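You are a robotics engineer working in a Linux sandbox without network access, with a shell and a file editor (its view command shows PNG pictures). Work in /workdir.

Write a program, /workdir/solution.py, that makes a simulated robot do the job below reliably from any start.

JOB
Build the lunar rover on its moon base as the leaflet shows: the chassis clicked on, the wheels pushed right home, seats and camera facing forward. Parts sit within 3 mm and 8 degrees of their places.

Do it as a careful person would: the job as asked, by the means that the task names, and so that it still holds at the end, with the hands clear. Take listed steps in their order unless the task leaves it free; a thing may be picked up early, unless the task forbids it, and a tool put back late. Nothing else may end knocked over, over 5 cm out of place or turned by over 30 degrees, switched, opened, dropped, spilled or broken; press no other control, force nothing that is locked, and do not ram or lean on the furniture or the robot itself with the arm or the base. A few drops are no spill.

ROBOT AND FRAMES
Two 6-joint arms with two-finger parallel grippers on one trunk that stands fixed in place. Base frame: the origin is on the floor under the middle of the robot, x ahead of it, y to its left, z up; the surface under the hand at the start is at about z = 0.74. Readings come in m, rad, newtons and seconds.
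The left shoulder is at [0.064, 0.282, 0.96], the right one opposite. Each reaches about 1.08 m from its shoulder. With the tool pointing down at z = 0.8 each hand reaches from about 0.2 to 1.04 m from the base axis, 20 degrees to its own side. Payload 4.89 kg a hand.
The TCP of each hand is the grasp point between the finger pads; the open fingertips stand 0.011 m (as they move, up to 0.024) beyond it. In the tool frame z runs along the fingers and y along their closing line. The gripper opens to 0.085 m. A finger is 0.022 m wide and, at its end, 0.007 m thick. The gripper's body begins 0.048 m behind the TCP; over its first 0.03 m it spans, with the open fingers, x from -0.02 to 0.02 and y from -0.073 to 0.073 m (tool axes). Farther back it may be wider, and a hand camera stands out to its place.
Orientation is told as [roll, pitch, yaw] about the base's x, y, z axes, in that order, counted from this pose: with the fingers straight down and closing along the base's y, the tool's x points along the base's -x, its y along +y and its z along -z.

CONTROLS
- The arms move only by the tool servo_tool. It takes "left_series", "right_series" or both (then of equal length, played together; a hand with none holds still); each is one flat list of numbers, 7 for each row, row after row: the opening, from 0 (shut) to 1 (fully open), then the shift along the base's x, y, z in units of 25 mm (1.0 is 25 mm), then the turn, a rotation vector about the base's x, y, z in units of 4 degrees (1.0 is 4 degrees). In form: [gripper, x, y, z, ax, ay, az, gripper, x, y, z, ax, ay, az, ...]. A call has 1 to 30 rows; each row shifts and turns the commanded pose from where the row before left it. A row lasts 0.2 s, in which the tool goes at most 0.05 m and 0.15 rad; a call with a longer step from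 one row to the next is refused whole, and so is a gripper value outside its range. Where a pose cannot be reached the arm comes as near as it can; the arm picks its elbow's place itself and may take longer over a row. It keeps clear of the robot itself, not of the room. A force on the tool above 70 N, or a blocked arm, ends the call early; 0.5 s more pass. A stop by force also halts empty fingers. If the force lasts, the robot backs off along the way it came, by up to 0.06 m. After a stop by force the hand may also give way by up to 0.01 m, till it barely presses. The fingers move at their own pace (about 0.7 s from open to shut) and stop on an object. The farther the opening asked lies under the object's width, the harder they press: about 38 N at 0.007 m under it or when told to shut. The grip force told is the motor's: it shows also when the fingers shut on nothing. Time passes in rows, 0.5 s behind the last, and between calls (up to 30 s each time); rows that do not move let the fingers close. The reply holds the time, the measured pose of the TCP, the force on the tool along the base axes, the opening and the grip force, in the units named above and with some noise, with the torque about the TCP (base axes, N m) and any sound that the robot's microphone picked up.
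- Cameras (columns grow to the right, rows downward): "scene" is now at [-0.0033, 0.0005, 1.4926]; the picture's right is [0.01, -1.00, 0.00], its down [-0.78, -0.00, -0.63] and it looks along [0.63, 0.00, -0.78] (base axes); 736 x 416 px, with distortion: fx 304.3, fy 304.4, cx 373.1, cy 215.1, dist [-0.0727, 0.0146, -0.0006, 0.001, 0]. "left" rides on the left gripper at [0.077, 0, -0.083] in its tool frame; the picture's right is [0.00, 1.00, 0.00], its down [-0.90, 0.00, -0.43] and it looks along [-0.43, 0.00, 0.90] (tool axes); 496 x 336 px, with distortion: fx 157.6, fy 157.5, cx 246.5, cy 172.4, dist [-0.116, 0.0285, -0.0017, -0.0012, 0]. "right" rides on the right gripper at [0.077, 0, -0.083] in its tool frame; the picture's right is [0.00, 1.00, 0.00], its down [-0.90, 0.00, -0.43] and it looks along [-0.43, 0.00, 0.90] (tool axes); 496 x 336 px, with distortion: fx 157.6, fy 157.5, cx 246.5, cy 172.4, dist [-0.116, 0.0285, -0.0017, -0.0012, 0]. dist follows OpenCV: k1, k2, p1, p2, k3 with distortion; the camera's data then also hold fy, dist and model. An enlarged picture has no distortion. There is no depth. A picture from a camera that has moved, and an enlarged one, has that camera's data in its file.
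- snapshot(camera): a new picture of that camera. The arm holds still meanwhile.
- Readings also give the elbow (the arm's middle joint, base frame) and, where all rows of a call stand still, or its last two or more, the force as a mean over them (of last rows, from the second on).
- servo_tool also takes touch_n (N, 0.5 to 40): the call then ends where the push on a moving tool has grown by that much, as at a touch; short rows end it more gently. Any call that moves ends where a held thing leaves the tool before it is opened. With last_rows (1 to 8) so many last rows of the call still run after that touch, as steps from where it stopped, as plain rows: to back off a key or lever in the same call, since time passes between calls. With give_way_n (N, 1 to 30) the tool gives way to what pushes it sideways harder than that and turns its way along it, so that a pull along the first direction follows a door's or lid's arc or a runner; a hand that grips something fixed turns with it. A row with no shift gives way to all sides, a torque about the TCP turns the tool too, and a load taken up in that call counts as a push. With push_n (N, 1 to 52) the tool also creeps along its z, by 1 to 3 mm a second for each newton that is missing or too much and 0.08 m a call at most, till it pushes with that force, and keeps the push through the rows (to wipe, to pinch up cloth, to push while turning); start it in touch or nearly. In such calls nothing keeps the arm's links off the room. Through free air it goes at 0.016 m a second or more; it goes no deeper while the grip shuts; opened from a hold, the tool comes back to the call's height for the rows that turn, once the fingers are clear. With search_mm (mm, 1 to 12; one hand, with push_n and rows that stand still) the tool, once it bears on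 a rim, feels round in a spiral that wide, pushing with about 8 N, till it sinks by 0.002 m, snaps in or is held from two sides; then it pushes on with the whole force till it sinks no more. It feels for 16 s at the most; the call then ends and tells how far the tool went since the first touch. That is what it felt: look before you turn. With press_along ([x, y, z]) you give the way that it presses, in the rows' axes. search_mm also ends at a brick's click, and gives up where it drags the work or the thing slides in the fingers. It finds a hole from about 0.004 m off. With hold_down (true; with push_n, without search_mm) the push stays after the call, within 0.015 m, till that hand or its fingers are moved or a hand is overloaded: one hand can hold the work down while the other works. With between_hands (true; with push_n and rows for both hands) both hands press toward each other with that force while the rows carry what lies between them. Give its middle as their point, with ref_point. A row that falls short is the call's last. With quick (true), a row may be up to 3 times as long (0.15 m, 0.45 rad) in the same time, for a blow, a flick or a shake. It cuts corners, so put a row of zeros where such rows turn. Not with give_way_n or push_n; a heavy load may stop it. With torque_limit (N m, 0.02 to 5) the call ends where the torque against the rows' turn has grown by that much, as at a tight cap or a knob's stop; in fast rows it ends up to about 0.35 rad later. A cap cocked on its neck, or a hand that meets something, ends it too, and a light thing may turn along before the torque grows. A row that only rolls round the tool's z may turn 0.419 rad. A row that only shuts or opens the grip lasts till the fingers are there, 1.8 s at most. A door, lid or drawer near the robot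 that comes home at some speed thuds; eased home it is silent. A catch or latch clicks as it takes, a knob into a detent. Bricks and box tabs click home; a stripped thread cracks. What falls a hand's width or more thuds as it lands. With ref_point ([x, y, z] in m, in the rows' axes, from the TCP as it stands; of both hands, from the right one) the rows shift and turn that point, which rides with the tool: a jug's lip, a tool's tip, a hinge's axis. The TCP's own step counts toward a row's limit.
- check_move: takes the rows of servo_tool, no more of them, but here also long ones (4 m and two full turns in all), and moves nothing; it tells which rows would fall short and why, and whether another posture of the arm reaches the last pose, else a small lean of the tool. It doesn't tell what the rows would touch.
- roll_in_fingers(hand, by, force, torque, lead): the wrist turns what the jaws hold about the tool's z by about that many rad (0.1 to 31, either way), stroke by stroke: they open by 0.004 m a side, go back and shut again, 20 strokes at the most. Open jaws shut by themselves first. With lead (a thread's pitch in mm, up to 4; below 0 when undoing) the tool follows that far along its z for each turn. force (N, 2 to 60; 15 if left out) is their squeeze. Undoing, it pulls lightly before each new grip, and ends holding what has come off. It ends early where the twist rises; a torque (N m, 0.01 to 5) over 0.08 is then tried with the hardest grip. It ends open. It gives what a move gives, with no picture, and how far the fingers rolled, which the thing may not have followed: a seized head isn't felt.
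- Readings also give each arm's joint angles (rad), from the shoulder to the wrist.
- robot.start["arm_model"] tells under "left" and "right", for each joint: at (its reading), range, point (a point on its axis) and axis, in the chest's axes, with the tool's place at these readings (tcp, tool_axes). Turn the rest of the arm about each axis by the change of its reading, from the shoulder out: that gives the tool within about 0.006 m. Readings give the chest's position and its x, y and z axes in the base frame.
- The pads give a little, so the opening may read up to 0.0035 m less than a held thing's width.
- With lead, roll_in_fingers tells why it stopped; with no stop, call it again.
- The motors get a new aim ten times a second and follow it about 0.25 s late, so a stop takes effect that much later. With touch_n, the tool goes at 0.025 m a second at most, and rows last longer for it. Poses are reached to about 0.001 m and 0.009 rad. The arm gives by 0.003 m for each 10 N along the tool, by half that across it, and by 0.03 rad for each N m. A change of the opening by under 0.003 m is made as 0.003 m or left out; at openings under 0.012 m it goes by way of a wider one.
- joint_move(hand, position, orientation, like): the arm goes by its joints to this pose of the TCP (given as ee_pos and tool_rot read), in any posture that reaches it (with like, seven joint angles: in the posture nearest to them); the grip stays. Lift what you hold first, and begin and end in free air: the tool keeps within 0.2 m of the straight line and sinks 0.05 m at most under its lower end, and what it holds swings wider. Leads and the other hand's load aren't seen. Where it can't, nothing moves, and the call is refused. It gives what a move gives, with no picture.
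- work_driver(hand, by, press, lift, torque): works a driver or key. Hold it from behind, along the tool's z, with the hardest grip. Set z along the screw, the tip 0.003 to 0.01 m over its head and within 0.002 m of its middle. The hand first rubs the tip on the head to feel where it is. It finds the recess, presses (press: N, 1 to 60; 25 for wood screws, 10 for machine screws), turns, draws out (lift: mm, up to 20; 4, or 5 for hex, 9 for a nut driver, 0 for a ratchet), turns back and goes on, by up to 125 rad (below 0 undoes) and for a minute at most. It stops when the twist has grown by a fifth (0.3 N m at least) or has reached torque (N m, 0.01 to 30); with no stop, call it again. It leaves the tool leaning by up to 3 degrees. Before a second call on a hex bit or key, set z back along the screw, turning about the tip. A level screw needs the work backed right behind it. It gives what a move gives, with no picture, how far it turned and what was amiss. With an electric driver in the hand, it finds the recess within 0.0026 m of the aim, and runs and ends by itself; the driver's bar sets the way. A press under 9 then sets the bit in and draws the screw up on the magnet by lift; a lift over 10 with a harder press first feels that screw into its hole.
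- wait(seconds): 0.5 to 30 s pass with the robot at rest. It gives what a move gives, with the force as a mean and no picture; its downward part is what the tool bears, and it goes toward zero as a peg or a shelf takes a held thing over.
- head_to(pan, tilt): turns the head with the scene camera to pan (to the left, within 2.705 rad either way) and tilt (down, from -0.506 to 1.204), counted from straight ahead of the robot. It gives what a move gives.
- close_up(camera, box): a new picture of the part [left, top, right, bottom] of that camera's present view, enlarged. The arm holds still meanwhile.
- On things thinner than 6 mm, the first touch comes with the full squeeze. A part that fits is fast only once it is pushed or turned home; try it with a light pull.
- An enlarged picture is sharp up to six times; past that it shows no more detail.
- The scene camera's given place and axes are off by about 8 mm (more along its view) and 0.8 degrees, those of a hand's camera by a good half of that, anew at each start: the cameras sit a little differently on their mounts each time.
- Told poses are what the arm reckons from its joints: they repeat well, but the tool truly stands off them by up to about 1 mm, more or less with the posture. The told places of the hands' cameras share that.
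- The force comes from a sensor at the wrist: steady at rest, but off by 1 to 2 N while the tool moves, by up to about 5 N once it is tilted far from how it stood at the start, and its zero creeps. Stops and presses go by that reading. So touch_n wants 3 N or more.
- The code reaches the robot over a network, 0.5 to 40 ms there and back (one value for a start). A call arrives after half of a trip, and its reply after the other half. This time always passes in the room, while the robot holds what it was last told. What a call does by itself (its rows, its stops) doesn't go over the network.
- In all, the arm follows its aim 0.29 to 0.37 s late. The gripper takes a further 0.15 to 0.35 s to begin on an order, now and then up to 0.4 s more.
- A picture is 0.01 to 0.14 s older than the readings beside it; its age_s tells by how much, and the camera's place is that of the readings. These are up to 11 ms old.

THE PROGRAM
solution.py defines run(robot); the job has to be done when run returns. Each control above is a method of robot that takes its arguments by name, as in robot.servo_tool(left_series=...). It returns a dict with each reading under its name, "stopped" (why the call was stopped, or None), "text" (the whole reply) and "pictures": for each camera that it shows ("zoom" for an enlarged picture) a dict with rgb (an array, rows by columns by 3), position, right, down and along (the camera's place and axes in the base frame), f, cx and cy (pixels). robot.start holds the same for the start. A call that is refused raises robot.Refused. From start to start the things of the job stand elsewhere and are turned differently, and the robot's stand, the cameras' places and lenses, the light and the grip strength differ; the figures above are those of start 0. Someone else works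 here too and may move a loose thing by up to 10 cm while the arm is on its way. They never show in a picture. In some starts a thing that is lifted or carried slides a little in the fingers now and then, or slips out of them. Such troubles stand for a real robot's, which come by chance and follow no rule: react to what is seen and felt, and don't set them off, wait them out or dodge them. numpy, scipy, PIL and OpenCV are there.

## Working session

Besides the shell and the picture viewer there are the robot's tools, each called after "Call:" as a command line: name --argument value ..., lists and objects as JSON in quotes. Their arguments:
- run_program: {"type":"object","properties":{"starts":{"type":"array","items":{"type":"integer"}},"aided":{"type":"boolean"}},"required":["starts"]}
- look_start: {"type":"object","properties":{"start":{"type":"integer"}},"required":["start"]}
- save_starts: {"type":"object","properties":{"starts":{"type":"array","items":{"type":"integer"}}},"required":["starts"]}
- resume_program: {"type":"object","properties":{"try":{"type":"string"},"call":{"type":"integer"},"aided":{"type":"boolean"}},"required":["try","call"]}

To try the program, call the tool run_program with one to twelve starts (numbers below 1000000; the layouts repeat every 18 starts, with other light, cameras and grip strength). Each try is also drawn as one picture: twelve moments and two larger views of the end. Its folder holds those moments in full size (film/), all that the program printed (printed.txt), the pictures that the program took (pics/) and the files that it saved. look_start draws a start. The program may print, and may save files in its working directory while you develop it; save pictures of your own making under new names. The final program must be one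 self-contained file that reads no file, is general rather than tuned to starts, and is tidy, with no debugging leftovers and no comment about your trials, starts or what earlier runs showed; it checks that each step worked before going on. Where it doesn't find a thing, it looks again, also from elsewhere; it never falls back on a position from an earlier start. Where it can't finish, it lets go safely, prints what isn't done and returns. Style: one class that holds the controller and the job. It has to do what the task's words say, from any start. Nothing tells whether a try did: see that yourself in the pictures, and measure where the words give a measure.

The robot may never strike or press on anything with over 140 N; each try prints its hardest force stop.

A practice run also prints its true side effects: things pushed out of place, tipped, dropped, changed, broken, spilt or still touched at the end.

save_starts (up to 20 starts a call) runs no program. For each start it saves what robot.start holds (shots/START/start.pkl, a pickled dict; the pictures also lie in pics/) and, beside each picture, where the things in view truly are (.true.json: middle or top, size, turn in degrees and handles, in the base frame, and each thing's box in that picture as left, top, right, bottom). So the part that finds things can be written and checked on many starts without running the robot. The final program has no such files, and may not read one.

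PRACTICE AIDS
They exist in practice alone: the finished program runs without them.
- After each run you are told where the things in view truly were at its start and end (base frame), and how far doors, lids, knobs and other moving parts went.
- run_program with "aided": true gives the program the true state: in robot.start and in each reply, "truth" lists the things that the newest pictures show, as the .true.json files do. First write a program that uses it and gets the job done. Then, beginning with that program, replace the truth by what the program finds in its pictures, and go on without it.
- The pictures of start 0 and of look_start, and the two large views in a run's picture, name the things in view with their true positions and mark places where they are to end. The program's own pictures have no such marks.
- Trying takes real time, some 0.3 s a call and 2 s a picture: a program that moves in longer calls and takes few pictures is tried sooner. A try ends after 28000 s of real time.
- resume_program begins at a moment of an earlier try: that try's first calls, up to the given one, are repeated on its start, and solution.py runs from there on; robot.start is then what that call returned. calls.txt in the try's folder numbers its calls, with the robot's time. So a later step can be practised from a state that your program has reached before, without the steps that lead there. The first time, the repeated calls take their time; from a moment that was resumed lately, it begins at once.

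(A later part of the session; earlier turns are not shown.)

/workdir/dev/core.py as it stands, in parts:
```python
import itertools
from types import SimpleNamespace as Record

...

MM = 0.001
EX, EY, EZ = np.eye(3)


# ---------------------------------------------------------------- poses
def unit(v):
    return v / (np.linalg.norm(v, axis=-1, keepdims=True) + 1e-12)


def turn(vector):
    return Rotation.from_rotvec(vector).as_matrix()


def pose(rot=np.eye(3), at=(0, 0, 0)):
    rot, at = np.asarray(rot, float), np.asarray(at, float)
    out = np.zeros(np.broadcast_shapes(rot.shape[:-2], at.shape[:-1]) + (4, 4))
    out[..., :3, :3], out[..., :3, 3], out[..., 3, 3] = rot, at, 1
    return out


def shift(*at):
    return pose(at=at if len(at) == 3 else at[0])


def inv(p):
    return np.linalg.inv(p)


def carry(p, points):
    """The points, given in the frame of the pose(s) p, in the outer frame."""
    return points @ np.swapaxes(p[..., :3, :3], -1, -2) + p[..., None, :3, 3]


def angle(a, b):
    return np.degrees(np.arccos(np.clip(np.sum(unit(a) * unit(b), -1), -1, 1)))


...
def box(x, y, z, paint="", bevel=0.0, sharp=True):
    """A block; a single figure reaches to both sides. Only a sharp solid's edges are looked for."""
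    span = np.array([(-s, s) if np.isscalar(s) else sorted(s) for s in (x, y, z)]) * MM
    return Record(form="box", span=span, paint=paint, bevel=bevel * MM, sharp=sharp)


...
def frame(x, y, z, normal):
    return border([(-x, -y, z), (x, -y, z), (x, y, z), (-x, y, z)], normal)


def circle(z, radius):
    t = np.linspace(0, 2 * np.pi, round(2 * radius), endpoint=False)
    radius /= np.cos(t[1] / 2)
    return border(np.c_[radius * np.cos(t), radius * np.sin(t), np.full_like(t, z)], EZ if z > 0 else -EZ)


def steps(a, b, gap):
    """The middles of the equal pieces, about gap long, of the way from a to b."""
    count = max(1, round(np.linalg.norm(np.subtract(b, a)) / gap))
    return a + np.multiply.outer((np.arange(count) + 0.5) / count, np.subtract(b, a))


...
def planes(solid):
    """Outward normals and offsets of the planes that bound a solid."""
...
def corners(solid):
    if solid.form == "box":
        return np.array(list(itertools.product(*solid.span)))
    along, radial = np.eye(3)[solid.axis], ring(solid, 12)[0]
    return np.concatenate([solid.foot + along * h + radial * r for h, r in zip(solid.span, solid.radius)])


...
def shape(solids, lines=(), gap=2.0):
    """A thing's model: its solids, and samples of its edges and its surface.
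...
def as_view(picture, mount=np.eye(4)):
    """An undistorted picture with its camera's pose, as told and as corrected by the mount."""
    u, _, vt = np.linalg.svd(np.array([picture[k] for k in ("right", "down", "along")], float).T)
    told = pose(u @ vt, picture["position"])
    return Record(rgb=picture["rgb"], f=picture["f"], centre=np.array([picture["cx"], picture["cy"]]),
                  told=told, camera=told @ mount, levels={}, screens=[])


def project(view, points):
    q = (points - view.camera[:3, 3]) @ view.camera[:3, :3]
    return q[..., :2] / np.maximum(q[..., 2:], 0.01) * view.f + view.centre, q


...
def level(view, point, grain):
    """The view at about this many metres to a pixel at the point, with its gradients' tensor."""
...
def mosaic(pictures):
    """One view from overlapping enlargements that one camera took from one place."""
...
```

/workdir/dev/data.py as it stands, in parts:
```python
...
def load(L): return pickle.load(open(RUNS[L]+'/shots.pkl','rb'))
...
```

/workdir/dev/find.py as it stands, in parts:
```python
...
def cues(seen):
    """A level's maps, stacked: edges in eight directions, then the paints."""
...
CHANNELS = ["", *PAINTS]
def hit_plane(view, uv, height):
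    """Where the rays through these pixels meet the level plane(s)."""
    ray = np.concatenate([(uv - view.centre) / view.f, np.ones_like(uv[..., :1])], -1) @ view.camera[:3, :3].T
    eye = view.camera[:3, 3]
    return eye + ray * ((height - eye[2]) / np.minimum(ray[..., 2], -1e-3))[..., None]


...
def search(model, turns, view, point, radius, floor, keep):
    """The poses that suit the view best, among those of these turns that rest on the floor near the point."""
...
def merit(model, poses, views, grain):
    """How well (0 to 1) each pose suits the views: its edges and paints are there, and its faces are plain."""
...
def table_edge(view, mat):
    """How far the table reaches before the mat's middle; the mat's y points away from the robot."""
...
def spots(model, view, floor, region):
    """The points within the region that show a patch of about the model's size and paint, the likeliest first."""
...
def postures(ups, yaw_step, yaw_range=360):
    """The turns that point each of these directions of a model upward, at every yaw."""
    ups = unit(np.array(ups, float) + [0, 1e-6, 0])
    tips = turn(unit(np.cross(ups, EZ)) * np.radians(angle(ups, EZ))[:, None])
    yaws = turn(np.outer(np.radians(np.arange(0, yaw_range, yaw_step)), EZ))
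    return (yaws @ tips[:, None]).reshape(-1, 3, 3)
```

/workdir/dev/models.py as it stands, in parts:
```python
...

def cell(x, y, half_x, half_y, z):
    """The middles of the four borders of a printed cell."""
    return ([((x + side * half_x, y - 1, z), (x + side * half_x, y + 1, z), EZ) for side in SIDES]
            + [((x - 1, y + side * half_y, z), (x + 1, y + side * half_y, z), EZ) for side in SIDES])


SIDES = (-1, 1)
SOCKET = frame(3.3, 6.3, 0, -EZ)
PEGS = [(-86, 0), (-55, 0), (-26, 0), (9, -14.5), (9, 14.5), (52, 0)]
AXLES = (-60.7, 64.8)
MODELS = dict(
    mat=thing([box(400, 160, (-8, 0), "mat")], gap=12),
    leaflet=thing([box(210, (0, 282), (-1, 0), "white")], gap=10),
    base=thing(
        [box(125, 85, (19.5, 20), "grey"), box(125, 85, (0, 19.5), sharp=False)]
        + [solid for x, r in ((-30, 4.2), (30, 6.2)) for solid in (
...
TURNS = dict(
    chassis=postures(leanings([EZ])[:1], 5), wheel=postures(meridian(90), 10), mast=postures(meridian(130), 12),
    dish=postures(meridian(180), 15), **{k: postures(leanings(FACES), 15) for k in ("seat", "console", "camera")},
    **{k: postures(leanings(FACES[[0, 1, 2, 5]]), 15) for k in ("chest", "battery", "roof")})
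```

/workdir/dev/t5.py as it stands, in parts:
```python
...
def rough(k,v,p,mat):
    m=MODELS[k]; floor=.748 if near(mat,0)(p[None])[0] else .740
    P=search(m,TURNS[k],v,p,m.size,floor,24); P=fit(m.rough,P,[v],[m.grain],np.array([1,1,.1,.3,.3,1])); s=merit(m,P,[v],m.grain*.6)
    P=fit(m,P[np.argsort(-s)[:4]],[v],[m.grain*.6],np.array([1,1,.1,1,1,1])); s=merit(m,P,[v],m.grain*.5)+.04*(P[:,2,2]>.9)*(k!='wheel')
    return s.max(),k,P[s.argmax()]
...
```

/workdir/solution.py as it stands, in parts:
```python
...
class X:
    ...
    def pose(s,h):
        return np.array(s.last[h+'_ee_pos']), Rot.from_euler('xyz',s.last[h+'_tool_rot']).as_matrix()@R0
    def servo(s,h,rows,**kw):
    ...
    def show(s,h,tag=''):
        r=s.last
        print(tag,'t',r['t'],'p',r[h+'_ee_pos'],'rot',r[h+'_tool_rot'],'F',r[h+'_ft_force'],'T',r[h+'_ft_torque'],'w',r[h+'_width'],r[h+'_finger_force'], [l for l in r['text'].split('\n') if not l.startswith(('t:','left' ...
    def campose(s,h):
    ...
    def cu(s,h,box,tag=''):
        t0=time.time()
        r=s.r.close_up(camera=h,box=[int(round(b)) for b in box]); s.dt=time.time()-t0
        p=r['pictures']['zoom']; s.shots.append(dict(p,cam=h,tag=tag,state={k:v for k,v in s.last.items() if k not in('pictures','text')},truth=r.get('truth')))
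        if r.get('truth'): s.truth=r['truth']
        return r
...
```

```bash
cd /workdir/dev && python - <<'EOF'
s=open('models.py').read()
# move helper after constants, add homes/grips
s=s.replace('''def cell(x, y, half_x, half_y, z):
    """The middles of the four borders of a printed cell."""
    return ([((x + side * half_x, y - 1, z), (x + side * half_x, y + 1, z), EZ) for side in SIDES]
            + [((x - 1, y + side * half_y, z), (x + 1, y + side * half_y, z), EZ) for side in SIDES])


SIDES = (-1, 1)
''','# ---------------------------------------------------------------- the kit (mm; +x is the rover\'s rear)\n\n')
s+='''
LEAFLET_TURNS = postures([EZ], 3)[75:106] @ turn(np.radians(70) * EX)

# The patches by which each part may be pinched: the closing axis, and the box between the pads.
GRIPS = dict(
    chassis=[(1, box(14, 28, (0, 12)))],
    wheel=[(1, box(1, 24, 7))],
    seat=[(axis, box(12, 12.5, (0, 12))) for axis in (0, 1)],
    console=[(1, box(7, 15, (0, 30))), (0, box((-7, 14.7), 9, (25.5, 29)))],
    chest=[(axis, box(13, 18, (0, 20))) for axis in (0, 1)],
    camera=[(1, box((-12, 9), 10.2, (18, 38))), (0, box((-23, 10), 4, (26, 34)))],
    battery=[(axis, box(16, 19, (0, 22))) for axis in (0, 1)],
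    roof=[(axis, patch) for axis in (0, 1) for patch in (box(20, 28, (11, 14.2)), box(13, 23, (0, 10)))],
    mast=[(1, box(1, 6, (28, 58)))],
    dish=[(1, box(1, 24, (17.5, 25.3)))],
)

# The turns that leave each part the same.
SAME = {kind: pose(postures([EZ], step)) for kind, step in dict(
    base=360, chassis=360, seat=360, console=360, camera=360, chest=180, battery=180, roof=180,
    wheel=15, mast=15, dish=15).items()}
SAME["wheel"] = np.r_[SAME["wheel"], SAME["wheel"] @ pose(turn(np.pi * EY))]


def place(name, kind, host, at, way=-EZ, depth=7.5, rot=np.eye(3)):
    """Where a part belongs on its host, which way it is pushed on, and how deep."""
    return Record(name=name, kind=kind, host=host, home=pose(rot, np.multiply(at, MM)), way=way, depth=depth * MM)


STEPS = [
    place("chassis", "chassis", "base", (0, 0, 40), depth=8),
    *[place(f"{end} {hand} wheel", "wheel", "chassis", (x, 43 * side, 6), -side * EY, 18.5, turn(np.pi / 2 * EX))
      for end, x in zip(("front", "rear"), AXLES) for hand, side in zip(("left", "right"), SIDES)],
    *[place(f"{hand} seat", "seat", "chassis", (9, 14.5 * side, 12)) for hand, side in zip(("left", "right"), SIDES)],
    place("console", "console", "chassis", (-26, 0, 12)),
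    place("chest", "chest", "chassis", (-55, 0, 12)),
    place("camera", "camera", "chassis", (-86, 0, 12)),
    place("battery", "battery", "chassis", (52, 0, 12)),
    place("roof", "roof", "battery", (0, 0, 22)),
    place("mast", "mast", "chassis", (88, 0, 12), depth=11.5),
    place("dish", "dish", "mast", (0, 0, 62), depth=9.5),
]
'''
open('models.py','w').write(s)
s=open('core.py').read()
s=s.replace('EX, EY, EZ = np.eye(3)\n','EX, EY, EZ = np.eye(3)\nSIDES = (-1, 1)\n')
s=s.replace('def circle(','''def cell(x, y, half_x, half_y, z):
    """The middles of the four borders of a printed cell."""
    return ([((x + side * half_x, y - 1, z), (x + side * half_x, y + 1, z), EZ) for side in SIDES]
            + [((x - 1, y + side * half_y, z), (x + 1, y + side * half_y, z), EZ) for side in SIDES])


def circle(''')
open('core.py','w').write(s)
EOF
cat > plan.py <<'EOF'
from models import *

# ---------------------------------------------------------------- the hand and the arm

OPEN = 0.085
PICK_SPARE, RELEASE_SPARE, SQUEEZE = 8 * MM, 4 * MM, 3 * MM


def fingertip(width):
    """How far beyond the TCP the fingers end at this opening."""
    return np.sqrt(0.0567 ** 2 - (width / 2 - 0.0055) ** 2) - 0.032


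def fingers(width, spare=0.0):
    """Boxes (tool frame) round the fingers as they open from width by spare, and round their way back."""
    tip, inner, outer = fingertip(width) / MM, width / 2 / MM, (width + spare) / 2 / MM
    return [box(half, (side * inner, side * (outer + thick)), (-140, tip - back))
            for side in SIDES for half, thick, back in ((11, 7.5, 0), (11, 14, 7), (17, 34, 36))
            ] + [box(20, 58 + 0.36 * outer, (-140, -45))]


def gripper(width, spare=0.0):
    return fingers(width, spare) + [box((-52, 99), 16, (-140, -76)), box(40, 40, (-200, -88))]


def wrist(side, points, alongs):
    """For tools at these points and along these ways: the wrist's joints, and where the tool's x points at no roll."""
    shoulder, centre = np.array([0.06, 0.42 * side, 0.96]), points - 0.242 * alongs
    x, y, _ = np.moveaxis(centre - shoulder, -1, 0)
    bearing = np.arctan2(y, x) + side * np.arcsin(0.127 / np.maximum(np.hypot(x, y), 0.13))
    left = np.stack([-np.sin(bearing), np.cos(bearing), 0 * bearing], -1)
    back = unit(np.cross(left, alongs))
    joints = np.stack([centre, centre + 0.1 * back, centre + 0.1 * back + 0.127 * side * left], -2)
    return Record(joints=joints, back=back, stretch=np.linalg.norm(joints[..., 2, :] - shoulder, axis=-1))


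def roll(side, tools):
    """The angle of the wrist's last joint for these poses of the tool."""
    back = wrist(side, tools[..., :3, 3], tools[..., :3, 2]).back
    return np.arctan2(-np.sum(back * tools[..., :3, 1], -1), np.sum(back * tools[..., :3, 0], -1))


def route(side, stations, stride=0.035, swing=0.11):
    """The tool's poses, one to a row, through these stations, so that the wrist never has to roll past its end."""
    poses = []
    for start, end in zip(stations, stations[1:]):
        rolls = roll(side, np.array([start, end]))
        for count in itertools.count(1):
            t = np.linspace(0, 1, count + 1)[:, None]
            points, z = (1 - t) * start[:3, 3] + t * end[:3, 3], unit((1 - t) * start[:3, 2] + t * end[:3, 2])
            back, rolled = wrist(side, points, z).back, (1 - t) * rolls[0] + t * rolls[1]
            x = np.cos(rolled) * back + np.sin(rolled) * np.cross(z, back)
            leg = pose(np.stack([x, np.cross(z, x), z], -1), points)
            shifts, turns = differences(leg[:-1], leg[1:])
            if np.linalg.norm(shifts[0]) <= stride and np.linalg.norm(turns, axis=1).max() <= swing:
                break
        poses += list(leg[1:])
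    return np.array(poses)


def differences(start, end):
    """The shifts and rotation vectors that lead from the start poses to the end poses."""
    turns = end[..., :3, :3] @ np.swapaxes(start[..., :3, :3], -1, -2)
    return end[..., :3, 3] - start[..., :3, 3], Rotation.from_matrix(turns).as_rotvec()


def rows(poses, opening):
    """The rows of servo_tool that lead from the first pose through the others."""
    shifts, turns = differences(poses[:-1], poses[1:])
    return np.c_[np.full(len(shifts), np.clip(opening / OPEN, 0, 1)), shifts / 0.025, np.degrees(turns) / 4].ravel().tolist()


# ---------------------------------------------------------------- clearances and grasps

def over(slab, points, margin=0.0):
    """Which points lie over the mat or the base."""
    local = (points - slab.at[:3, 3]) @ slab.at[:3, :2]
    return (np.abs(local) < slab.model.solids[0].span[:2, 1] + margin).all(-1)


def ground(room, points, margin=0.0):
    """The height of the table, the mat or the base under these points."""
    height = np.full(np.shape(points)[:-1], TABLE)
    for slab in room.slabs:
        height = np.where(over(slab, points, margin), slab.at[2, 3] + slab.model.solids[0].span[2, 1], height)
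    return height


def gaps(solids, tools, points):
    """For each pose of the tool, how far its boxes stay from the points."""
    local = np.ascontiguousarray(np.swapaxes(carry(inv(tools), points), 1, 2), np.float32)
    least = np.full(len(tools), 0.1)
    for solid in solids:
        centre, half = np.float32([solid.span.mean(1), np.diff(solid.span)[:, 0] / 2])[..., None]
        least = np.minimum(least, (np.abs(local - centre) - half).max(1).min(1, initial=0.1))
    return least


def clearance(room, solids, tools):
    """For each pose of the tool, how far its boxes stay from the things and from the ground."""
    tips = carry(tools, np.concatenate([corners(solid) for solid in solids]))
    least = (tips[..., 2] - ground(room, tips, 3 * MM)).min(1)
    for chunk in np.array_split(np.flatnonzero(least > 0), len(tools) // 40 + 1):
        if len(chunk):
            low, high = tips[chunk].min((0, 1)) - 0.03, tips[chunk].max((0, 1)) + 0.03
            near = room.points[((room.points > low) & (room.points < high)).all(1)]
            least[chunk] = np.minimum(least[chunk], gaps(solids, tools[chunk], near))
    return least


def strain(room, side, tools):
    """How awkward each pose of the tool is for the arm: endless where it is out of reach or in the way."""
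    arm = wrist(side, tools[..., :3, 3], tools[..., :3, 2])
    tilt, rolled = angle(tools[..., :3, 2], -EZ), np.abs(roll(side, tools))
    fine = (tilt < 63) & (rolled < 2.85) & (arm.stretch < 0.785) & (arm.stretch > 0.16)
    joints = arm.joints[fine]
    fine[fine] = ((np.minimum(room.tree.query(joints, distance_upper_bound=0.1)[0], joints[..., 2] - TABLE) > 0.08)
                  & (np.abs(joints[..., 1] - room.slabs[0].at[1, 3]) < 0.68)).all(-1)
    return np.where(fine, (tilt / 35) ** 2 + 0.05 * rolled ** 2 + (np.maximum(arm.stretch - 0.6, 0) / 0.15) ** 2, np.inf)


def crowding(gap):
    return np.where(gap > 0.4 * MM, 4 * np.maximum(1 - gap / (4.5 * MM), 0) ** 2, np.inf)


@functools.cache
def grasps(kind):
    """For each grip of a part: its width and axis, the tool's poses in the part's frame, and how poorly each holds."""
    found = []
    for axis, patch in GRIPS[kind]:
        closing, centre, width = np.eye(3)[axis], patch.span.mean(1), np.ptp(patch.span[axis])
        cells = np.array(list(itertools.product(*(centre[[k]] if k == axis else steps(*patch.span[k], MM)
                                                  for k in range(3)))))
        tools, depths = [], []
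        for bearing, y, aside, depth in itertools.product(
                range(0, 360, 15), (closing, -closing), (-6, -3, 0, 3, 6), (-6, -4, -2, 0, 2, 4, 7, 10)):
            z = turn(np.radians(bearing) * closing) @ EZ
            x = np.cross(y, z)
            tools.append(pose(np.c_[x, y, z], centre + aside * MM * x + (depth * MM - fingertip(width)) * z))
            depths.append(depth - abs(aside) / 2)
        tools = np.array(tools)
        x, _, z = np.moveaxis(carry(inv(tools), cells), -1, 0)
        covered = np.clip(np.minimum(11 * MM - np.abs(x), fingertip(width) - z) / (4 * MM), 0, 1).sum(1)
        hold = np.minimum(covered / min(covered.max(), 220), 1)
        cost = 5 * (1 - hold) ** 2 + 0.04 * (10 - np.array(depths)) + 0.5 * len(found)
        good = (hold > 0.25) & (gaps(fingers(width + 2 * MM), tools, MODELS[kind].points) > 0.5 * MM)
        found.append(Record(width=width, axis=axis, tools=tools[good], cost=cost[good]))
    return found


def equals(kind, at):
    """The poses that show a part just as this one does; for a round one, among them one with a level y."""
    level_way = np.cross(EZ, at[:3, 2])
    if len(SAME[kind]) > 2 and np.linalg.norm(level_way) > 0.05:
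        y = unit(level_way)
        at = pose(np.c_[np.cross(y, at[:3, 2]), y, at[:3, 2]], at[:3, 3])
    return at @ SAME[kind]


def transfers(room, kind, at, goals, run_up):
    """The ways to take a part and to bring it over the run-up to one of the goal poses, the best first."""
    found = []
    for grip in grasps(kind):
        ends = [poses[None] @ grip.tools[:, None] for poses in (equals(kind, at)[:24], goals)]
        costs = np.array([[strain(room, side, tools) for tools in ends] for side in SIDES], object)
    return found
EOF
```

```text
(no output)
```

```bash
cd /workdir/dev && python - <<'EOF'
s=open('plan.py').read()
a=s.index('def transfers')
s=s[:a]+'''def transfers(room, kind, at, goals, run_up):
    """The ways to take a part and to bring it over the run-up to one of the goal poses, the best first."""
    found = []
    for grip in grasps(kind):
        ends = [poses[None] @ grip.tools[:, None] for poses in (equals(kind, at), goals)]
        costs = [np.array([strain(room, side, tools) for side in SIDES]) for tools in ends]
        for k, spare, offsets in ((0, PICK_SPARE, [0 * EZ]), (1, RELEASE_SPARE, [0 * EZ, run_up / 2, run_up])):
            possible = np.isfinite(costs[k] + costs[1 - k].min(2, keepdims=True)).any(0)
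            gap = np.min([clearance(room, gripper(grip.width, spare), shift(offset) @ ends[k][possible])
                          for offset in offsets], 0)
            costs[k][:, possible] += crowding(gap)
        total = grip.cost + costs[0].min(2) + costs[1].min(2) - 2 * at[1, 3] * np.array(SIDES)[:, None]
        for hand, row in enumerate(total):
            for g in np.argsort(row)[:min(3, np.isfinite(row).sum())]:
                start, end = (cost[hand, g].argmin() for cost in costs)
                found.append(Record(cost=row[g], side=SIDES[hand], width=grip.width, axis=grip.axis, goal=goals[end],
                                    pick=ends[0][g, start], held=inv(grip.tools[g])))
    return sorted(found, key=lambda way: way.cost)


def surroundings(things):
    """What a moving hand has to keep clear of; the mat comes first."""
    points = np.concatenate([carry(t.at, t.model.points) for t in things if t.kind != "mat"])
    return Record(slabs=[t for t in things if t.kind in ("mat", "base")], points=points, tree=KDTree(points))
'''
open('plan.py','w').write(s)
s=open('core.py').read()
s=s.replace('import itertools\n','import functools\nimport itertools\n').replace('MM = 0.001\n','MM = 0.001\nTABLE, MAT = 0.74, 0.008\n')
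open('core.py','w').write(s)
EOF
cat > t10.py <<'EOF'
import sys,time,pickle
from plan import *
np.set_printoptions(precision=2,suppress=True,linewidth=190)
for L in map(int,sys.argv[1:]):
    mat,found=pickle.load(open(f'/tmp/found{L}.pkl','rb')); loc=pickle.load(open(f'/tmp/loc{L}.pkl','rb'))
    T=lambda k,P:Record(kind=k,model=MODELS[k],at=P,done=False)
    things=[T('mat',mat)]+[T(k,P) for k,P in found[:2]]+[T(k,shift(0,0,-.0007)@P) for k,P,_,_ in loc.values()]
    line=f'{L}'; t00=time.time()
    for st in STEPS:
        c=[t for t in things if t.kind==st.kind and not t.done]
        host=[t for t in things if t.kind==st.host]
        if not host: continue
        host=host[0]; home=host.at@st.home
        if not c: things.append(T(st.kind,home)); things[-1].done=True; continue
        p=c[0]; room=surroundings([t for t in things if t is not p]); t0=time.time()
        w=transfers(room,p.kind,p.at,equals(p.kind,home),-host.at[:3,:3]@st.way*(st.depth+.006))
        if not w: line+=f' |{st.kind} NONE T{angle(p.at[:3,2],EZ):.0f}'
        else:
            w=w[0]; put=w.goal@inv(w.held); tip=carry(inv(w.held),np.array([[0,0,fingertip(w.width)]]))[0]*1e3
            g0=clearance(room,gripper(w.width,PICK_SPARE),w.pick[None])[0]*1e3; g1=clearance(room,gripper(w.width,RELEASE_SPARE),put[None])[0]*1e3
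            if L==0 or w.cost>3 or time.time()-t0>6: line+=f" |{st.kind} {'R L'[w.side+1]}{w.axis} c{w.cost:.1f} t{angle(w.pick[:3,2],-EZ):.0f}/{angle(put[:3,2],-EZ):.0f} g{g0:.1f}/{g1:.1f} {np.round(tip).astype(int)} {time.time()-t0:.0f}s"
        p.at=home; p.done=True
    print(line,round(time.time()-t00),flush=True)
EOF
export OMP_NUM_THREADS=1 OPENBLAS_NUM_THREADS=1; (timeout 550 python t10.py 0 1 2 3 > /tmp/o1 2>&1 & timeout 550 python t10.py 9 10 11 12 > /tmp/o2 2>&1; wait); cat /tmp/o1 /tmp/o2
```

```text
0 |chassis L1 c1.3 t0/0 g3.9/19.0 [0 0 4] 0s |wheel R1 c-0.3 t0/0 g13.3/4.0 [-10   0   0] 4s |wheel R1 c-0.0 t0/0 g13.2/4.0 [-10   0   0] 3s |wheel R1 c-0.5 t0/0 g13.5/4.0 [-10   0   0] 3s |wheel R1 c-0.5 t0/0 g13.5/4.0 [-10   0   0] 3s |seat L0 c1.3 t0/0 g4.2/4.0 [0 0 4] 0s |seat L0 c1.6 t0/0 g4.3/4.0 [0 6 4] 0s |console L1 c-0.4 t0/0 g5.2/5.0 [0 0 5] 1s |chest L1 c2.9 t15/0 g9.2/2.0 [ 0  0 12] 1s |camera L1 c-0.3 t1/0 g18.1/8.5 [-1  0 18] 1s |battery L1 c2.1 t16/15 g8.2/3.9 [-3  0 12] 1s |roof R1 c1.3 t0/0 g4.9/9.0 [0 0 6] 1s |mast R1 c-0.5 t0/0 g32.7/5.0 [ 0  0 33] 5s |dish R1 c-0.7 t2/0 g9.9/18.0 [ 0  0 11] 1s 25
1 |chest L1 c3.2 t16/15 g10.7/3.9 [ 1  0 14] 1s |mast R1 c-0.4 t0/0 g32.1/5.0 [ 0  0 33] 7s 25
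2 |mast L1 c0.3 t15/15 g28.9/5.2 [ 0  0 33] 6s 23
3 |seat NONE T90 |seat NONE T90 21
9 |seat NONE T1 |chest L1 c3.1 t1/0 g11.4/2.0 [ 0  0 12] 1s |mast NONE T94 19
10 23
11 |seat L0 c3.5 t0/0 g2.6/5.5 [0 0 6] 0s |console NONE T89 |chest L1 c3.4 t0/0 g11.5/2.0 [ 0  0 12] 1s 16
12 |seat L0 c7.6 t44/45 g2.4/2.1 [ 0 -2  8] 0s 23
```

```bash
cd /workdir/dev && cat >> plan.py <<'EOF'


def free_spot(room, near):
    """A roomy point of the mat, not far from this one."""
    mat = room.slabs[0]
    grid = carry(mat.at, np.array([(x, y, 0) for x in steps(-0.36, 0.36, 0.02) for y in steps(-0.12, 0.12, 0.02)]))
    space = KDTree(room.points[:, :2]).query(grid[:, :2])[0]
    return grid[np.argmax(np.minimum(space, 0.07) - 0.05 * np.linalg.norm(grid - near, axis=1))]


def layings(room, kind, at):
    """The ways to put a part down in the open: upright if it can be done, else on another of its sides."""
    model, spot = MODELS[kind], free_spot(room, at[:3, 3])
    sides = [(0.72, 0, 0.69)] if kind == "dish" else [EY, -EY, -EX, EX]
    for up in [EZ] + [up for up in sides if min(angle(at[2, :3], np.array([up, EZ]))) > 35]:
        turns = postures([up], 15)
        origins = spot - turns @ model.middle * [1, 1, 0] - np.outer((model.points @ turns[:, 2].T).min(0), EZ)
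        if ways := transfers(room, kind, at, pose(turns, origins), 0.01 * EZ):
            return ways
    return []
EOF
cat > t10.py <<'EOF'
import sys,time,pickle
from plan import *
np.set_printoptions(precision=2,suppress=True,linewidth=190)
def show(w,room,k,t0):
    put=w.goal@inv(w.held); tip=carry(inv(w.held),np.array([[0,0,fingertip(w.width)]]))[0]*1e3
    g0=clearance(room,gripper(w.width,PICK_SPARE),w.pick[None])[0]*1e3; g1=clearance(room,gripper(w.width,RELEASE_SPARE),put[None])[0]*1e3
    return f" |{k} {'R L'[w.side+1]}{w.axis} c{w.cost:.1f} t{angle(w.pick[:3,2],-EZ):.0f}/{angle(put[:3,2],-EZ):.0f} g{g0:.1f}/{g1:.1f} {np.round(tip).astype(int)}"
for L in map(int,sys.argv[1:]):
    mat,found=pickle.load(open(f'/tmp/found{L}.pkl','rb')); loc=pickle.load(open(f'/tmp/loc{L}.pkl','rb'))
    T=lambda k,P:Record(kind=k,model=MODELS[k],at=P,done=False)
    things=[T('mat',mat)]+[T(k,P) for k,P in found[:2]]+[T(k,shift(0,0,-.0007)@P) for k,P,_,_ in loc.values()]
    line=f'{L}'; t00=time.time()
    for st in STEPS:
        c=[t for t in things if t.kind==st.kind and not t.done]
        host=[t for t in things if t.kind==st.host]
        if not host: continue
        host=host[0]; home=host.at@st.home
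        if not c: things.append(T(st.kind,home)); things[-1].done=True; continue
        p=c[0]; room=surroundings([t for t in things if t is not p]); t0=time.time()
        for n in range(4):
            w=transfers(room,p.kind,p.at,equals(p.kind,home),-host.at[:3,:3]@st.way*(st.depth+.006))
            if w and w[0].cost<6:
                if w[0].cost>3.5 or n: line+=show(w[0],room,st.kind,t0)
                break
            line+=f" |{st.kind} {'%.1f'%w[0].cost if w else 'NONE'} up{p.at[2,:3]}"
            w=layings(room,p.kind,p.at)
            if not w: line+=' STUCK'; break
            line+=show(w[0],room,'lay',t0); p.at=w[0].goal
        p.at=home; p.done=True
    print(line,round(time.time()-t00),flush=True)
EOF
export OMP_NUM_THREADS=1 OPENBLAS_NUM_THREADS=1; (timeout 550 python t10.py 1 2 3 4 5 6 7 8 > /tmp/o1 2>&1 & timeout 550 python t10.py 9 10 11 12 13 14 15 16 17 > /tmp/o2 2>&1; wait); cat /tmp/o1 /tmp/o2
```

```text
1 29
2 21
3 |seat NONE up[-0.01  1.    0.  ] |lay L0 c7.6 t30/60 g4.0/1.7 [ 0 -3 11] |seat L0 c0.9 t0/0 g4.0/4.0 [0 0 4] |seat NONE up[-1.   -0.02 -0.  ] |lay L1 c7.7 t60/30 g3.8/2.2 [-1  0  8] |seat L0 c1.6 t0/0 g4.0/4.0 [0 6 4] 19
4 24
5 25
6 22
7 20
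8 22
9 |seat NONE up[-0.    0.02  1.  ] |lay L1 c4.4 t15/15 g2.3/2.8 [-6  0  6] |seat L0 c2.2 t0/0 g4.0/4.0 [0 6 4] |mast NONE up[ 1.    0.01 -0.08] |lay R1 c1.1 t4/0 g2.6/5.9 [ 4  0 37] |mast R1 c6.0 t30/60 g2.7/4.5 [ 2  0 42] 20
10 21
11 |console NONE up[ 1.   -0.    0.02] |lay L1 c6.4 t29/60 g2.6/6.5 [ 2  0 16] |console L1 c0.0 t0/0 g5.0/5.0 [0 0 5] 15
12 |seat 7.6 up[-0.    1.    0.01] |lay L0 c7.7 t29/60 g3.8/1.7 [ 0 -3 11] |seat L0 c1.1 t0/0 g4.0/4.0 [0 0 4] 21
13 |seat L1 c3.9 t0/0 g4.3/1.0 [0 0 4] |seat 6.4 up[-0.   -0.01  1.  ] |lay L1 c1.6 t0/0 g3.8/4.0 [0 0 4] |seat L0 c1.6 t0/0 g4.0/4.0 [0 6 4] 24
14 22
15 |seat L0 c4.2 t17/15 g1.7/3.7 [0 0 6] |chest 7.4 up[ 0.01 -0.    1.  ] |lay L0 c-0.1 t1/0 g6.8/6.0 [0 0 6] |chest L1 c3.1 t0/0 g12.0/2.0 [ 0  0 12] 27
16 |seat NONE up[0. 0. 1.] |lay L1 c4.5 t15/15 g1.8/3.9 [3 0 7] |seat L0 c1.6 t0/0 g4.0/4.0 [0 6 4] |console L1 c4.3 t32/60 g4.4/4.4 [ 3  0 20] 22
17 |seat 9.2 up[-1.   -0.01  0.  ] |lay L1 c8.2 t60/30 g3.5/2.2 [-1  0  8] |seat L0 c1.8 t0/0 g4.0/4.0 [0 0 4] 20
```

```bash
cd /workdir/dev && python - <<'EOF'
s=open('models.py').read()
a=s.index('def place(')
s=s[:a]+'''def place(name, kind, at, way=-EZ, depth=7.5, rot=np.eye(3), on=None):
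    """Where a part belongs (given from the chassis' foot, kept from the base's), its way on, and how deep it goes."""
    return Record(name=name, kind=kind, home=pose(rot, np.add(at, (0, 0, 40)) * MM), way=way, depth=depth * MM, on=on)


STEPS = [
    place("chassis", "chassis", (0, 0, 0), depth=8),
    *[place(f"{end} {hand} wheel", "wheel", (x, 43 * side, 6), -side * EY, 18.5, turn(np.pi / 2 * EX))
      for end, x in zip(("front", "rear"), AXLES) for hand, side in zip(("left", "right"), SIDES)],
    *[place(f"{hand} seat", "seat", (9, 14.5 * side, 12)) for hand, side in zip(("left", "right"), SIDES)],
    place("console", "console", (-26, 0, 12)),
    place("chest", "chest", (-55, 0, 12)),
    place("camera", "camera", (-86, 0, 12)),
    place("battery", "battery", (52, 0, 12)),
    place("roof", "roof", (52, 0, 34), on="battery"),
    place("mast", "mast", (88, 0, 12), depth=11.5),
    place("dish", "dish", (88, 0, 74), depth=9.5, on="mast"),
]
'''
open('models.py','w').write(s)

s=open('plan.py').read()
s=s.replace("(tilt / 35) ** 2 + 0.05 * rolled ** 2 + (np.maximum(arm.stretch - 0.6, 0) / 0.15) ** 2, np.inf)","cost, np.inf)")
s=s.replace("    return np.where(fine, cost","    cost = (tilt / 35) ** 2 + (tilt / 55) ** 6 + 0.05 * rolled ** 2 + (np.maximum(arm.stretch - 0.6, 0) / 0.15) ** 2\n    return np.where(fine, cost")
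s=s.replace('''    for up in [EZ] + [up for up in sides if min(angle(at[2, :3], np.array([up, EZ]))) > 35]:
        turns = postures([up], 15)
''','''    for up in [EZ] + sides * int(angle(at[:3, 2], EZ) > 35):
        turns = postures([up], 15)
        turns = turns[np.abs(turns[:, 0, 2]) < 0.3]
''')
s=s.replace('''upright if it can be done, else on another of its sides."""''','''upright if it can be done, else on a side, lying crosswise."""''')
s+='''

def passage(room, side, solids, start, goal):
    """The lowest way through free air from one pose of the tool to another."""
    best = None
    for rise, nearer in [(rise, 0) for rise in (0, 0.02, 0.045, 0.075, 0.11)] + [(0.05, 0.12), (0.15, 0.12), (0.25, 0)]:
        height = max(start[2, 3], goal[2, 3]) + rise
        first, last = (shift(0, 0, height - end[2, 3]) @ end for end in (start, goal))
        across = route(side, [first, last])
        middle = shift(-nearer, 0, 0) @ across[len(across) // 2]
        tools = np.r_[[first], route(side, [first, middle, last], stride=0.015)]
        joints = wrist(side, tools[:, :3, 3], tools[:, :3, 2]).joints
        gap = min(clearance(room, solids, tools).min(), room.tree.query(joints)[0].min() - 0.065)
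        if best is None or gap > best[0] + MM:
            best = gap, [first, middle, last, goal]
        if gap > 0.014:
            break
    return best[1]


def viewpoint(room, hand, point, bearing, dip, distance):
    """A pose of the tool from which its camera sees the point about along this bearing and dip (degrees)."""
    options = np.array(list(itertools.product(range(-60, 61, 15), (0, 10, 20, 30), (0, 0.03, 0.06, 0.1))))
    yaw, pitch = np.radians(bearing + options[:, 0]), np.radians(np.minimum(dip + options[:, 1], 88))
    sight = np.c_[np.cos(yaw) * np.cos(pitch), np.sin(yaw) * np.cos(pitch), -np.sin(pitch)]
    rots = turn(np.outer(yaw, EZ)) @ turn(np.outer(pitch - np.radians(76.5), EY)) @ DOWN
    tools = pose(rots, point - sight * (distance + options[:, 2:]) - rots @ hand.eye[:3, 3])
    cost = np.abs(options) @ [1 / 15, 1 / 10, 1 / 0.03] + 0.2 * strain(room, hand.side, tools)
    cost[clearance(room, gripper(hand.opening), tools) < 0.02] = np.inf
    return tools[cost.argmin()] if np.isfinite(cost.min()) else None
'''
s=s.replace("OPEN = 0.085\n","OPEN = 0.085\nDOWN = np.diag([-1.0, 1.0, -1.0])\n")
open('plan.py','w').write(s)
EOF
cat > see.py <<'EOF'
from plan import *

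# ---------------------------------------------------------------- finding the kit's things

LEVEL = np.array([1, 1, 0, 0, 0, 1.0])


def centre(thing):
    return carry(thing.at, thing.model.middle[None])[0]


def apart(kind, poses, other):
    """How far (m) and by how many degrees the poses of a part differ from another, its symmetry apart."""
    tipped, turned = (angle(poses[..., :3, k], other[:3, k]) for k in (2, 0))
    if kind == "wheel":
        tipped = np.minimum(tipped, 180 - tipped)
    turned = {1: turned, 2: np.minimum(turned, 180 - turned)}.get(len(SAME[kind]), 0)
    return np.linalg.norm(poses[..., :3, 3] - other[:3, 3], axis=-1), np.maximum(tipped, turned)


def distinct(kind, poses, scores, count):
    """The best poses and their scores, without those that nearly repeat a better one."""
    kept = []
    for k in np.argsort(-scores):
        way, turned = apart(kind, poses[kept], poses[k])
        if len(kept) < count and ((way > 2 * MM) | (turned > 10)).all():
            kept.append(k)
    return poses[kept], scores[kept]


def unrest(room, model, poses):
    """A penalty for poses that are sunk into the ground or, off the base, float over it."""
    points = carry(poses, model.rough.points)
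    sunk = (ground(room, points, -3 * MM) - points[..., 2]).max(1)
    afloat = (points[..., 2] - ground(room, points, 3 * MM)).min(1) * ~over(room.slabs[-1], points).any(1)
    return 0.03 * np.clip(np.maximum(sunk, afloat) / MM - 1.5, 0, 4)


def locate(room, kind, views, point, radius, floors, guesses=()):
    """A part's best pose near the point: at, its merit, and its lead over the best that is turned otherwise."""
    model, lone = MODELS[kind], len(views) == 1
    free = np.array([1, 1, 0.1, 0.5, 0.5, 1]) if lone else np.ones(6)
    poses = np.concatenate([search(model, TURNS[kind], view, point, radius, floor, 24 if lone else 40 // len(floors))
                            for view in views for floor in floors] + [np.reshape(guesses, (-1, 4, 4))])
    poses = fit(model.rough, poses, views, [model.grain] if lone else [1.6 * model.grain, model.grain], free)
    poses, _ = distinct(kind, poses, merit(model, poses, views, 0.7 * model.grain), 5 if lone else 10)
    poses = fit(model, poses, views, [0.7 * model.grain, 0.5 * MM][:len(views)], free)
    scores = merit(model, poses, views, 0.5 * MM) - unrest(room, model, poses) * (0.3 if lone else 1)
    poses, scores = distinct(kind, poses, scores + 0.03 * (poses[:, 2, 2] > 0.9) * lone, 10)
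    rivals = scores[apart(kind, poses, poses[0])[1] > 30]
    return Record(kind=kind, at=poses[0], merit=scores[0], lead=scores[0] - rivals.max(initial=0))


def find_flat(kind, turns, view, points, radius, floor, free=LEVEL):
    """The best pose of the mat, the base or the leaflet near one of the points, and its merit."""
    model = MODELS[kind]
    poses = np.concatenate([search(model, turns, view, point, radius, floor, 4) for point in points])
    poses = fit(model, poses, [view], [model.grain, model.grain / 3], free)
    scores = merit(model, poses, [view], model.grain / 3)
    return poses[scores.argmax()], scores.max()


def assembly(things, focus):
    """One model of the things as they stand, in the robot's frame."""
    whole = {key: np.concatenate([getattr(t.model, key) @ t.at[:3, :3].T for t in things])
             for key in ("tangent", "face_a", "face_b")}
    whole |= {key: np.concatenate([getattr(t.model, key) for t in things]) for key in ("rounding", "limb")}
    hulls, owner = [], []
    for t in things:
        owner += list(np.where(t.model.owner < 0, -1, t.model.owner + len(hulls)))
        hulls += [(n @ t.at[:3, :3].T, d + n @ t.at[:3, :3].T @ t.at[:3, 3]) for n, d in t.model.hulls]
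    return Record(**whole, point=np.concatenate([carry(t.at, t.model.point) for t in things]), hulls=hulls,
                  owner=np.array(owner), middle=focus, size=0.05)


def zoom_box(lens, direction, half_angle):
    """The box of a camera's plain picture round a direction (camera's frame), this high to either side."""
    size = np.array(lens["rgb"].shape[1::-1])
    x = direction[:2] / direction[2]
    middle = (lens["cx"], lens["cy"]) + lens["f"] * x * (1 + lens["dist"][0] * (x @ x) + lens["dist"][1] * (x @ x) ** 2)
    half = size / size[1] * np.clip(lens["f"] * half_angle, size[1] / 12, size[1] / 2.2)
    middle = np.clip(middle, half, size - half)
    return [round(c) for c in (*(middle - half), *(middle + half))]
EOF
cat > job.py <<'EOF'
from see import *

# ---------------------------------------------------------------- the controller and the job


class Setback(Exception):
    """A step didn't work; a new look and a new try may mend it."""


class RoverBuilder:
    MOST_SETBACKS = 14

    def __init__(self, robot):
        self.robot, self.now = robot, robot.start
        self.hands = {side: self.new_hand(name, side) for name, side in (("left", 1), ("right", -1))}
        self.scene_mount = np.eye(4)
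        self.mat = self.base = self.leaflet = self.table = None
        self.parts = [Record(kind=step.kind, model=MODELS[step.kind], at=None, last=None, views=[], step=None)
                      for step in STEPS]
        self.mistaken = []
        self.clicked = False

    def new_hand(self, name, side):
        hand = Record(name=name, side=side, opening=OPEN, mount=np.eye(4), lens=self.now["pictures"][name], load=None)
        hand.aim = self.tool(hand)
        hand.eye = inv(hand.aim) @ as_view(hand.lens).told
        return hand

    # ------------------------------------------------------------ what is known

    def built(self):
        return [part for part in self.parts if part.step]

    def open_steps(self):
        return [step for step in STEPS if not any(part.step is step for part in self.parts)]

    def things(self, but=None):
        """All that is known to stand on the table."""
        held = [hand.load for hand in self.hands.values()]
        return [thing for thing in (self.mat, self.base, self.leaflet, *self.parts)
                if thing and thing.at is not None and not any(thing is other for other in (but, *held))]

    def room(self, but=None):
        return surroundings(self.things(but))

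    def move_rover(self, change):
        for thing in (self.base, *self.built()):
            thing.at = change @ thing.at

    def lose(self, part):
        part.last = part.last if part.at is None else centre(part)
        part.at, part.views, part.step = None, [], None

    # ------------------------------------------------------------ moving

    def tool(self, hand):
        rot = Rotation.from_euler("xyz", self.now[hand.name + "_tool_rot"]).as_matrix() @ DOWN
        return pose(rot, self.now[hand.name + "_ee_pos"])

    def holds(self, hand):
        return self.now[hand.name + "_finger_force"] > 6 and self.now[hand.name + "_width"] > hand.opening - 1.5 * MM

    def play(self, hand, poses, **options):
        """Leads the tool through these poses, one to a row; tells why it stopped early, if it did."""
        for first in range(0, len(poses), 30):
            chunk = np.r_[[hand.aim], poses[first:first + 30]]
            self.now = self.robot.servo_tool(**{hand.name + "_series": rows(chunk, hand.opening)}, **options)
            sounds = self.now.get("heard", "")
            self.clicked = "snap" in sounds or self.clicked and "pop" not in sounds
            tool = self.tool(hand)
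            ahead, turned = differences(tool, chunk[-1])
            hand.aim = pose(turn(np.clip(turned, -0.005, 0.005)) @ tool[:3, :3],
                            tool[:3, 3] + np.clip(ahead, -0.6 * MM, 0.6 * MM))
            if hand.load and not self.holds(hand):
                part, hand.load = hand.load, None
                part.at = tool @ hand.held
                self.lose(part)
                raise Setback(f"the {part.kind} slipped out of the fingers")
            if self.now["stopped"]:
                return self.now["stopped"]
        return None

    def move(self, hand, *stations):
        """Goes through the stations in free air and comes to rest at the last."""
        for way in (stations, stations[-1:], stations[-1:]):
            if stop := self.play(hand, np.r_[route(hand.side, [hand.aim, *way]), [way[-1]]]):
                raise Setback(stop)
            missing, turned = (np.abs(d).max() for d in differences(self.tool(hand), way[-1]))
            if missing < 0.8 * MM and turned < 0.008:
                return
        if missing > 3 * MM or turned > 0.03:
            raise Setback(f"the {hand.name} arm falls short of its aim")

    def feel(self, hand, goal, stride, newtons=5):
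        """Goes straight toward the goal; tells whether it met something."""
        return bool(self.play(hand, route(hand.side, [hand.aim, goal], stride), touch_n=newtons))

    def grip(self, hand, opening):
        if opening != hand.opening:
            hand.opening = opening
            self.play(hand, [hand.aim])

    def travel(self, hand, goal):
        """Goes to a pose over the things on the table, with the other hand out of the way."""
        other = self.hands[-hand.side]
        if not np.allclose(goal, PARKED[hand.side]):
            self.park(other)
        solids = gripper(hand.opening)
        if hand.load:
            points = carry(hand.held, hand.load.model.points) / MM
            solids.append(box(*zip(points.min(0), points.max(0))))
        self.move(hand, *(passage(self.room(), hand.side, solids, hand.aim, goal) if self.base else [goal]))

    def park(self, hand):
        if np.linalg.norm((hand.aim - PARKED[hand.side])[:3, 3]) > 0.01:
            self.travel(hand, PARKED[hand.side])

    def back_off(self, hand):
        """Opens a little from what is between the fingers, and draws back along them."""
        if hand.load:
            hand.load.at, hand.load.views, hand.load = self.tool(hand) @ hand.held, [], None
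        if self.holds(hand):
            self.grip(hand, hand.opening + SQUEEZE + RELEASE_SPARE)
        self.move(hand, hand.aim @ shift(0, 0, -0.045))

    # ------------------------------------------------------------ looking

    def snap(self, hand, point, half_size):
        """An enlarged view of the hand's camera round the point."""
        tool = self.tool(hand)
        direction = carry(inv(tool @ hand.eye @ hand.mount), point[None])[0]
        frame_box = zoom_box(hand.lens, direction, half_size / np.linalg.norm(direction))
        view = as_view(self.robot.close_up(camera=hand.name, box=frame_box)["pictures"]["zoom"], hand.mount)
        view.hand = [(Record(hulls=[planes(s) for s in fingers(hand.opening)], solids=[]), tool)]
        return view

    def screen(self, views, things):
        """Tells the views that the fingers and these things may hide something."""
        for view in views:
            size = np.array(view.rgb.shape[1::-1])
            view.screens = view.hand + [(t.model, t.at) for t in things if t.kind != "mat" and (
                np.abs(project(view, carry(t.at, t.model.rough.points))[0] / size - 0.5) < 0.5).all(1).any()]
        return views

    def look(self, hand, point, bearing, dip, distance, half_size):
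        """Brings the hand's camera to look at the point, and takes a view."""
        goal = viewpoint(self.room(), hand, point, bearing, dip, distance)
        if goal is None:
            raise Setback(f"the {hand.name} hand can't get a view of {point.round(2)}")
        self.travel(hand, goal)
        return self.snap(hand, point, half_size)

    def hand_near(self, point):
        return self.hands[1 if point[1] > 0 else -1]

    def scene(self, pan=0.0):
        """A sharp view of the table from the head, with the arms out of the way."""
        for hand in self.hands.values():
            self.park(hand)
        self.now = self.robot.head_to(pan=pan, tilt=0.92)
        lens = self.robot.start["pictures"]["scene"]
        middle, scale = np.array([lens["cx"], lens["cy"]] * 2), lens["f"] / 300
        boxes = [middle + scale * np.array([u - 66, v - 37, u + 66, v + 37])
                 for v in (-62, -2, 58) for u in (-165, -55, 55, 165)]
        tiles = [self.robot.close_up(camera="scene", box=[round(c) for c in b])["pictures"]["zoom"] for b in boxes]
        view = as_view(mosaic(tiles), self.scene_mount)
        view.hand = []
        return view

    def find_stage(self, view):
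        """Finds the mat, the table round it, the leaflet and the base in a view of the scene; tells whether it did."""
        seen = level(view, np.array([0.6, 0, TABLE]), MODELS["mat"].grain)
        pixels = np.argwhere(cues(seen)[8 + CHANNELS.index("mat")].T > 0.6)
        if len(pixels) < 100:
            return False
        middle = hit_plane(seen, np.median(pixels, 0), TABLE + MAT)
        mat, _ = find_flat("mat", postures([EZ], 3)[60:], view, [middle], 0.2, TABLE, LEVEL + [0, 0, 1, 0, 0, 0])
        self.table = carry(mat, np.array([(x, y, -MAT) for x in (-0.56, 0.56) for y in (-table_edge(view, mat), 0.33)]))
        places = [*spots(MODELS["base"], view, mat[2, 3], self.table)[:3], *([centre(self.base)] if self.base else [])]
        if not places:
            return False
        base, score = find_flat("base", postures([EZ], 6, 180), view, places, 0.05, mat[2, 3])
        if score < 0.55:
            return False
        behind = carry(mat, np.array([(x, 0.27, 0.125) for x in (-0.2, 0, 0.2)]))
        leaflet, score = find_flat("leaflet", LEAFLET_TURNS, view, behind, 0.15, mat[2, 3] - MAT)
        self.mat = Record(kind="mat", model=MODELS["mat"], at=mat)
        self.leaflet = Record(kind="leaflet", model=MODELS["leaflet"], at=leaflet) if score > 0.5 else None
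        self.base = self.base or Record(kind="base", model=MODELS["base"], at=base)
        self.seen_base = base @ pose(turn(np.pi * EZ * (base[:3, 0] @ self.base.at[:3, 0] < 0)))
        return True
EOF
```

```text
(no output)
```

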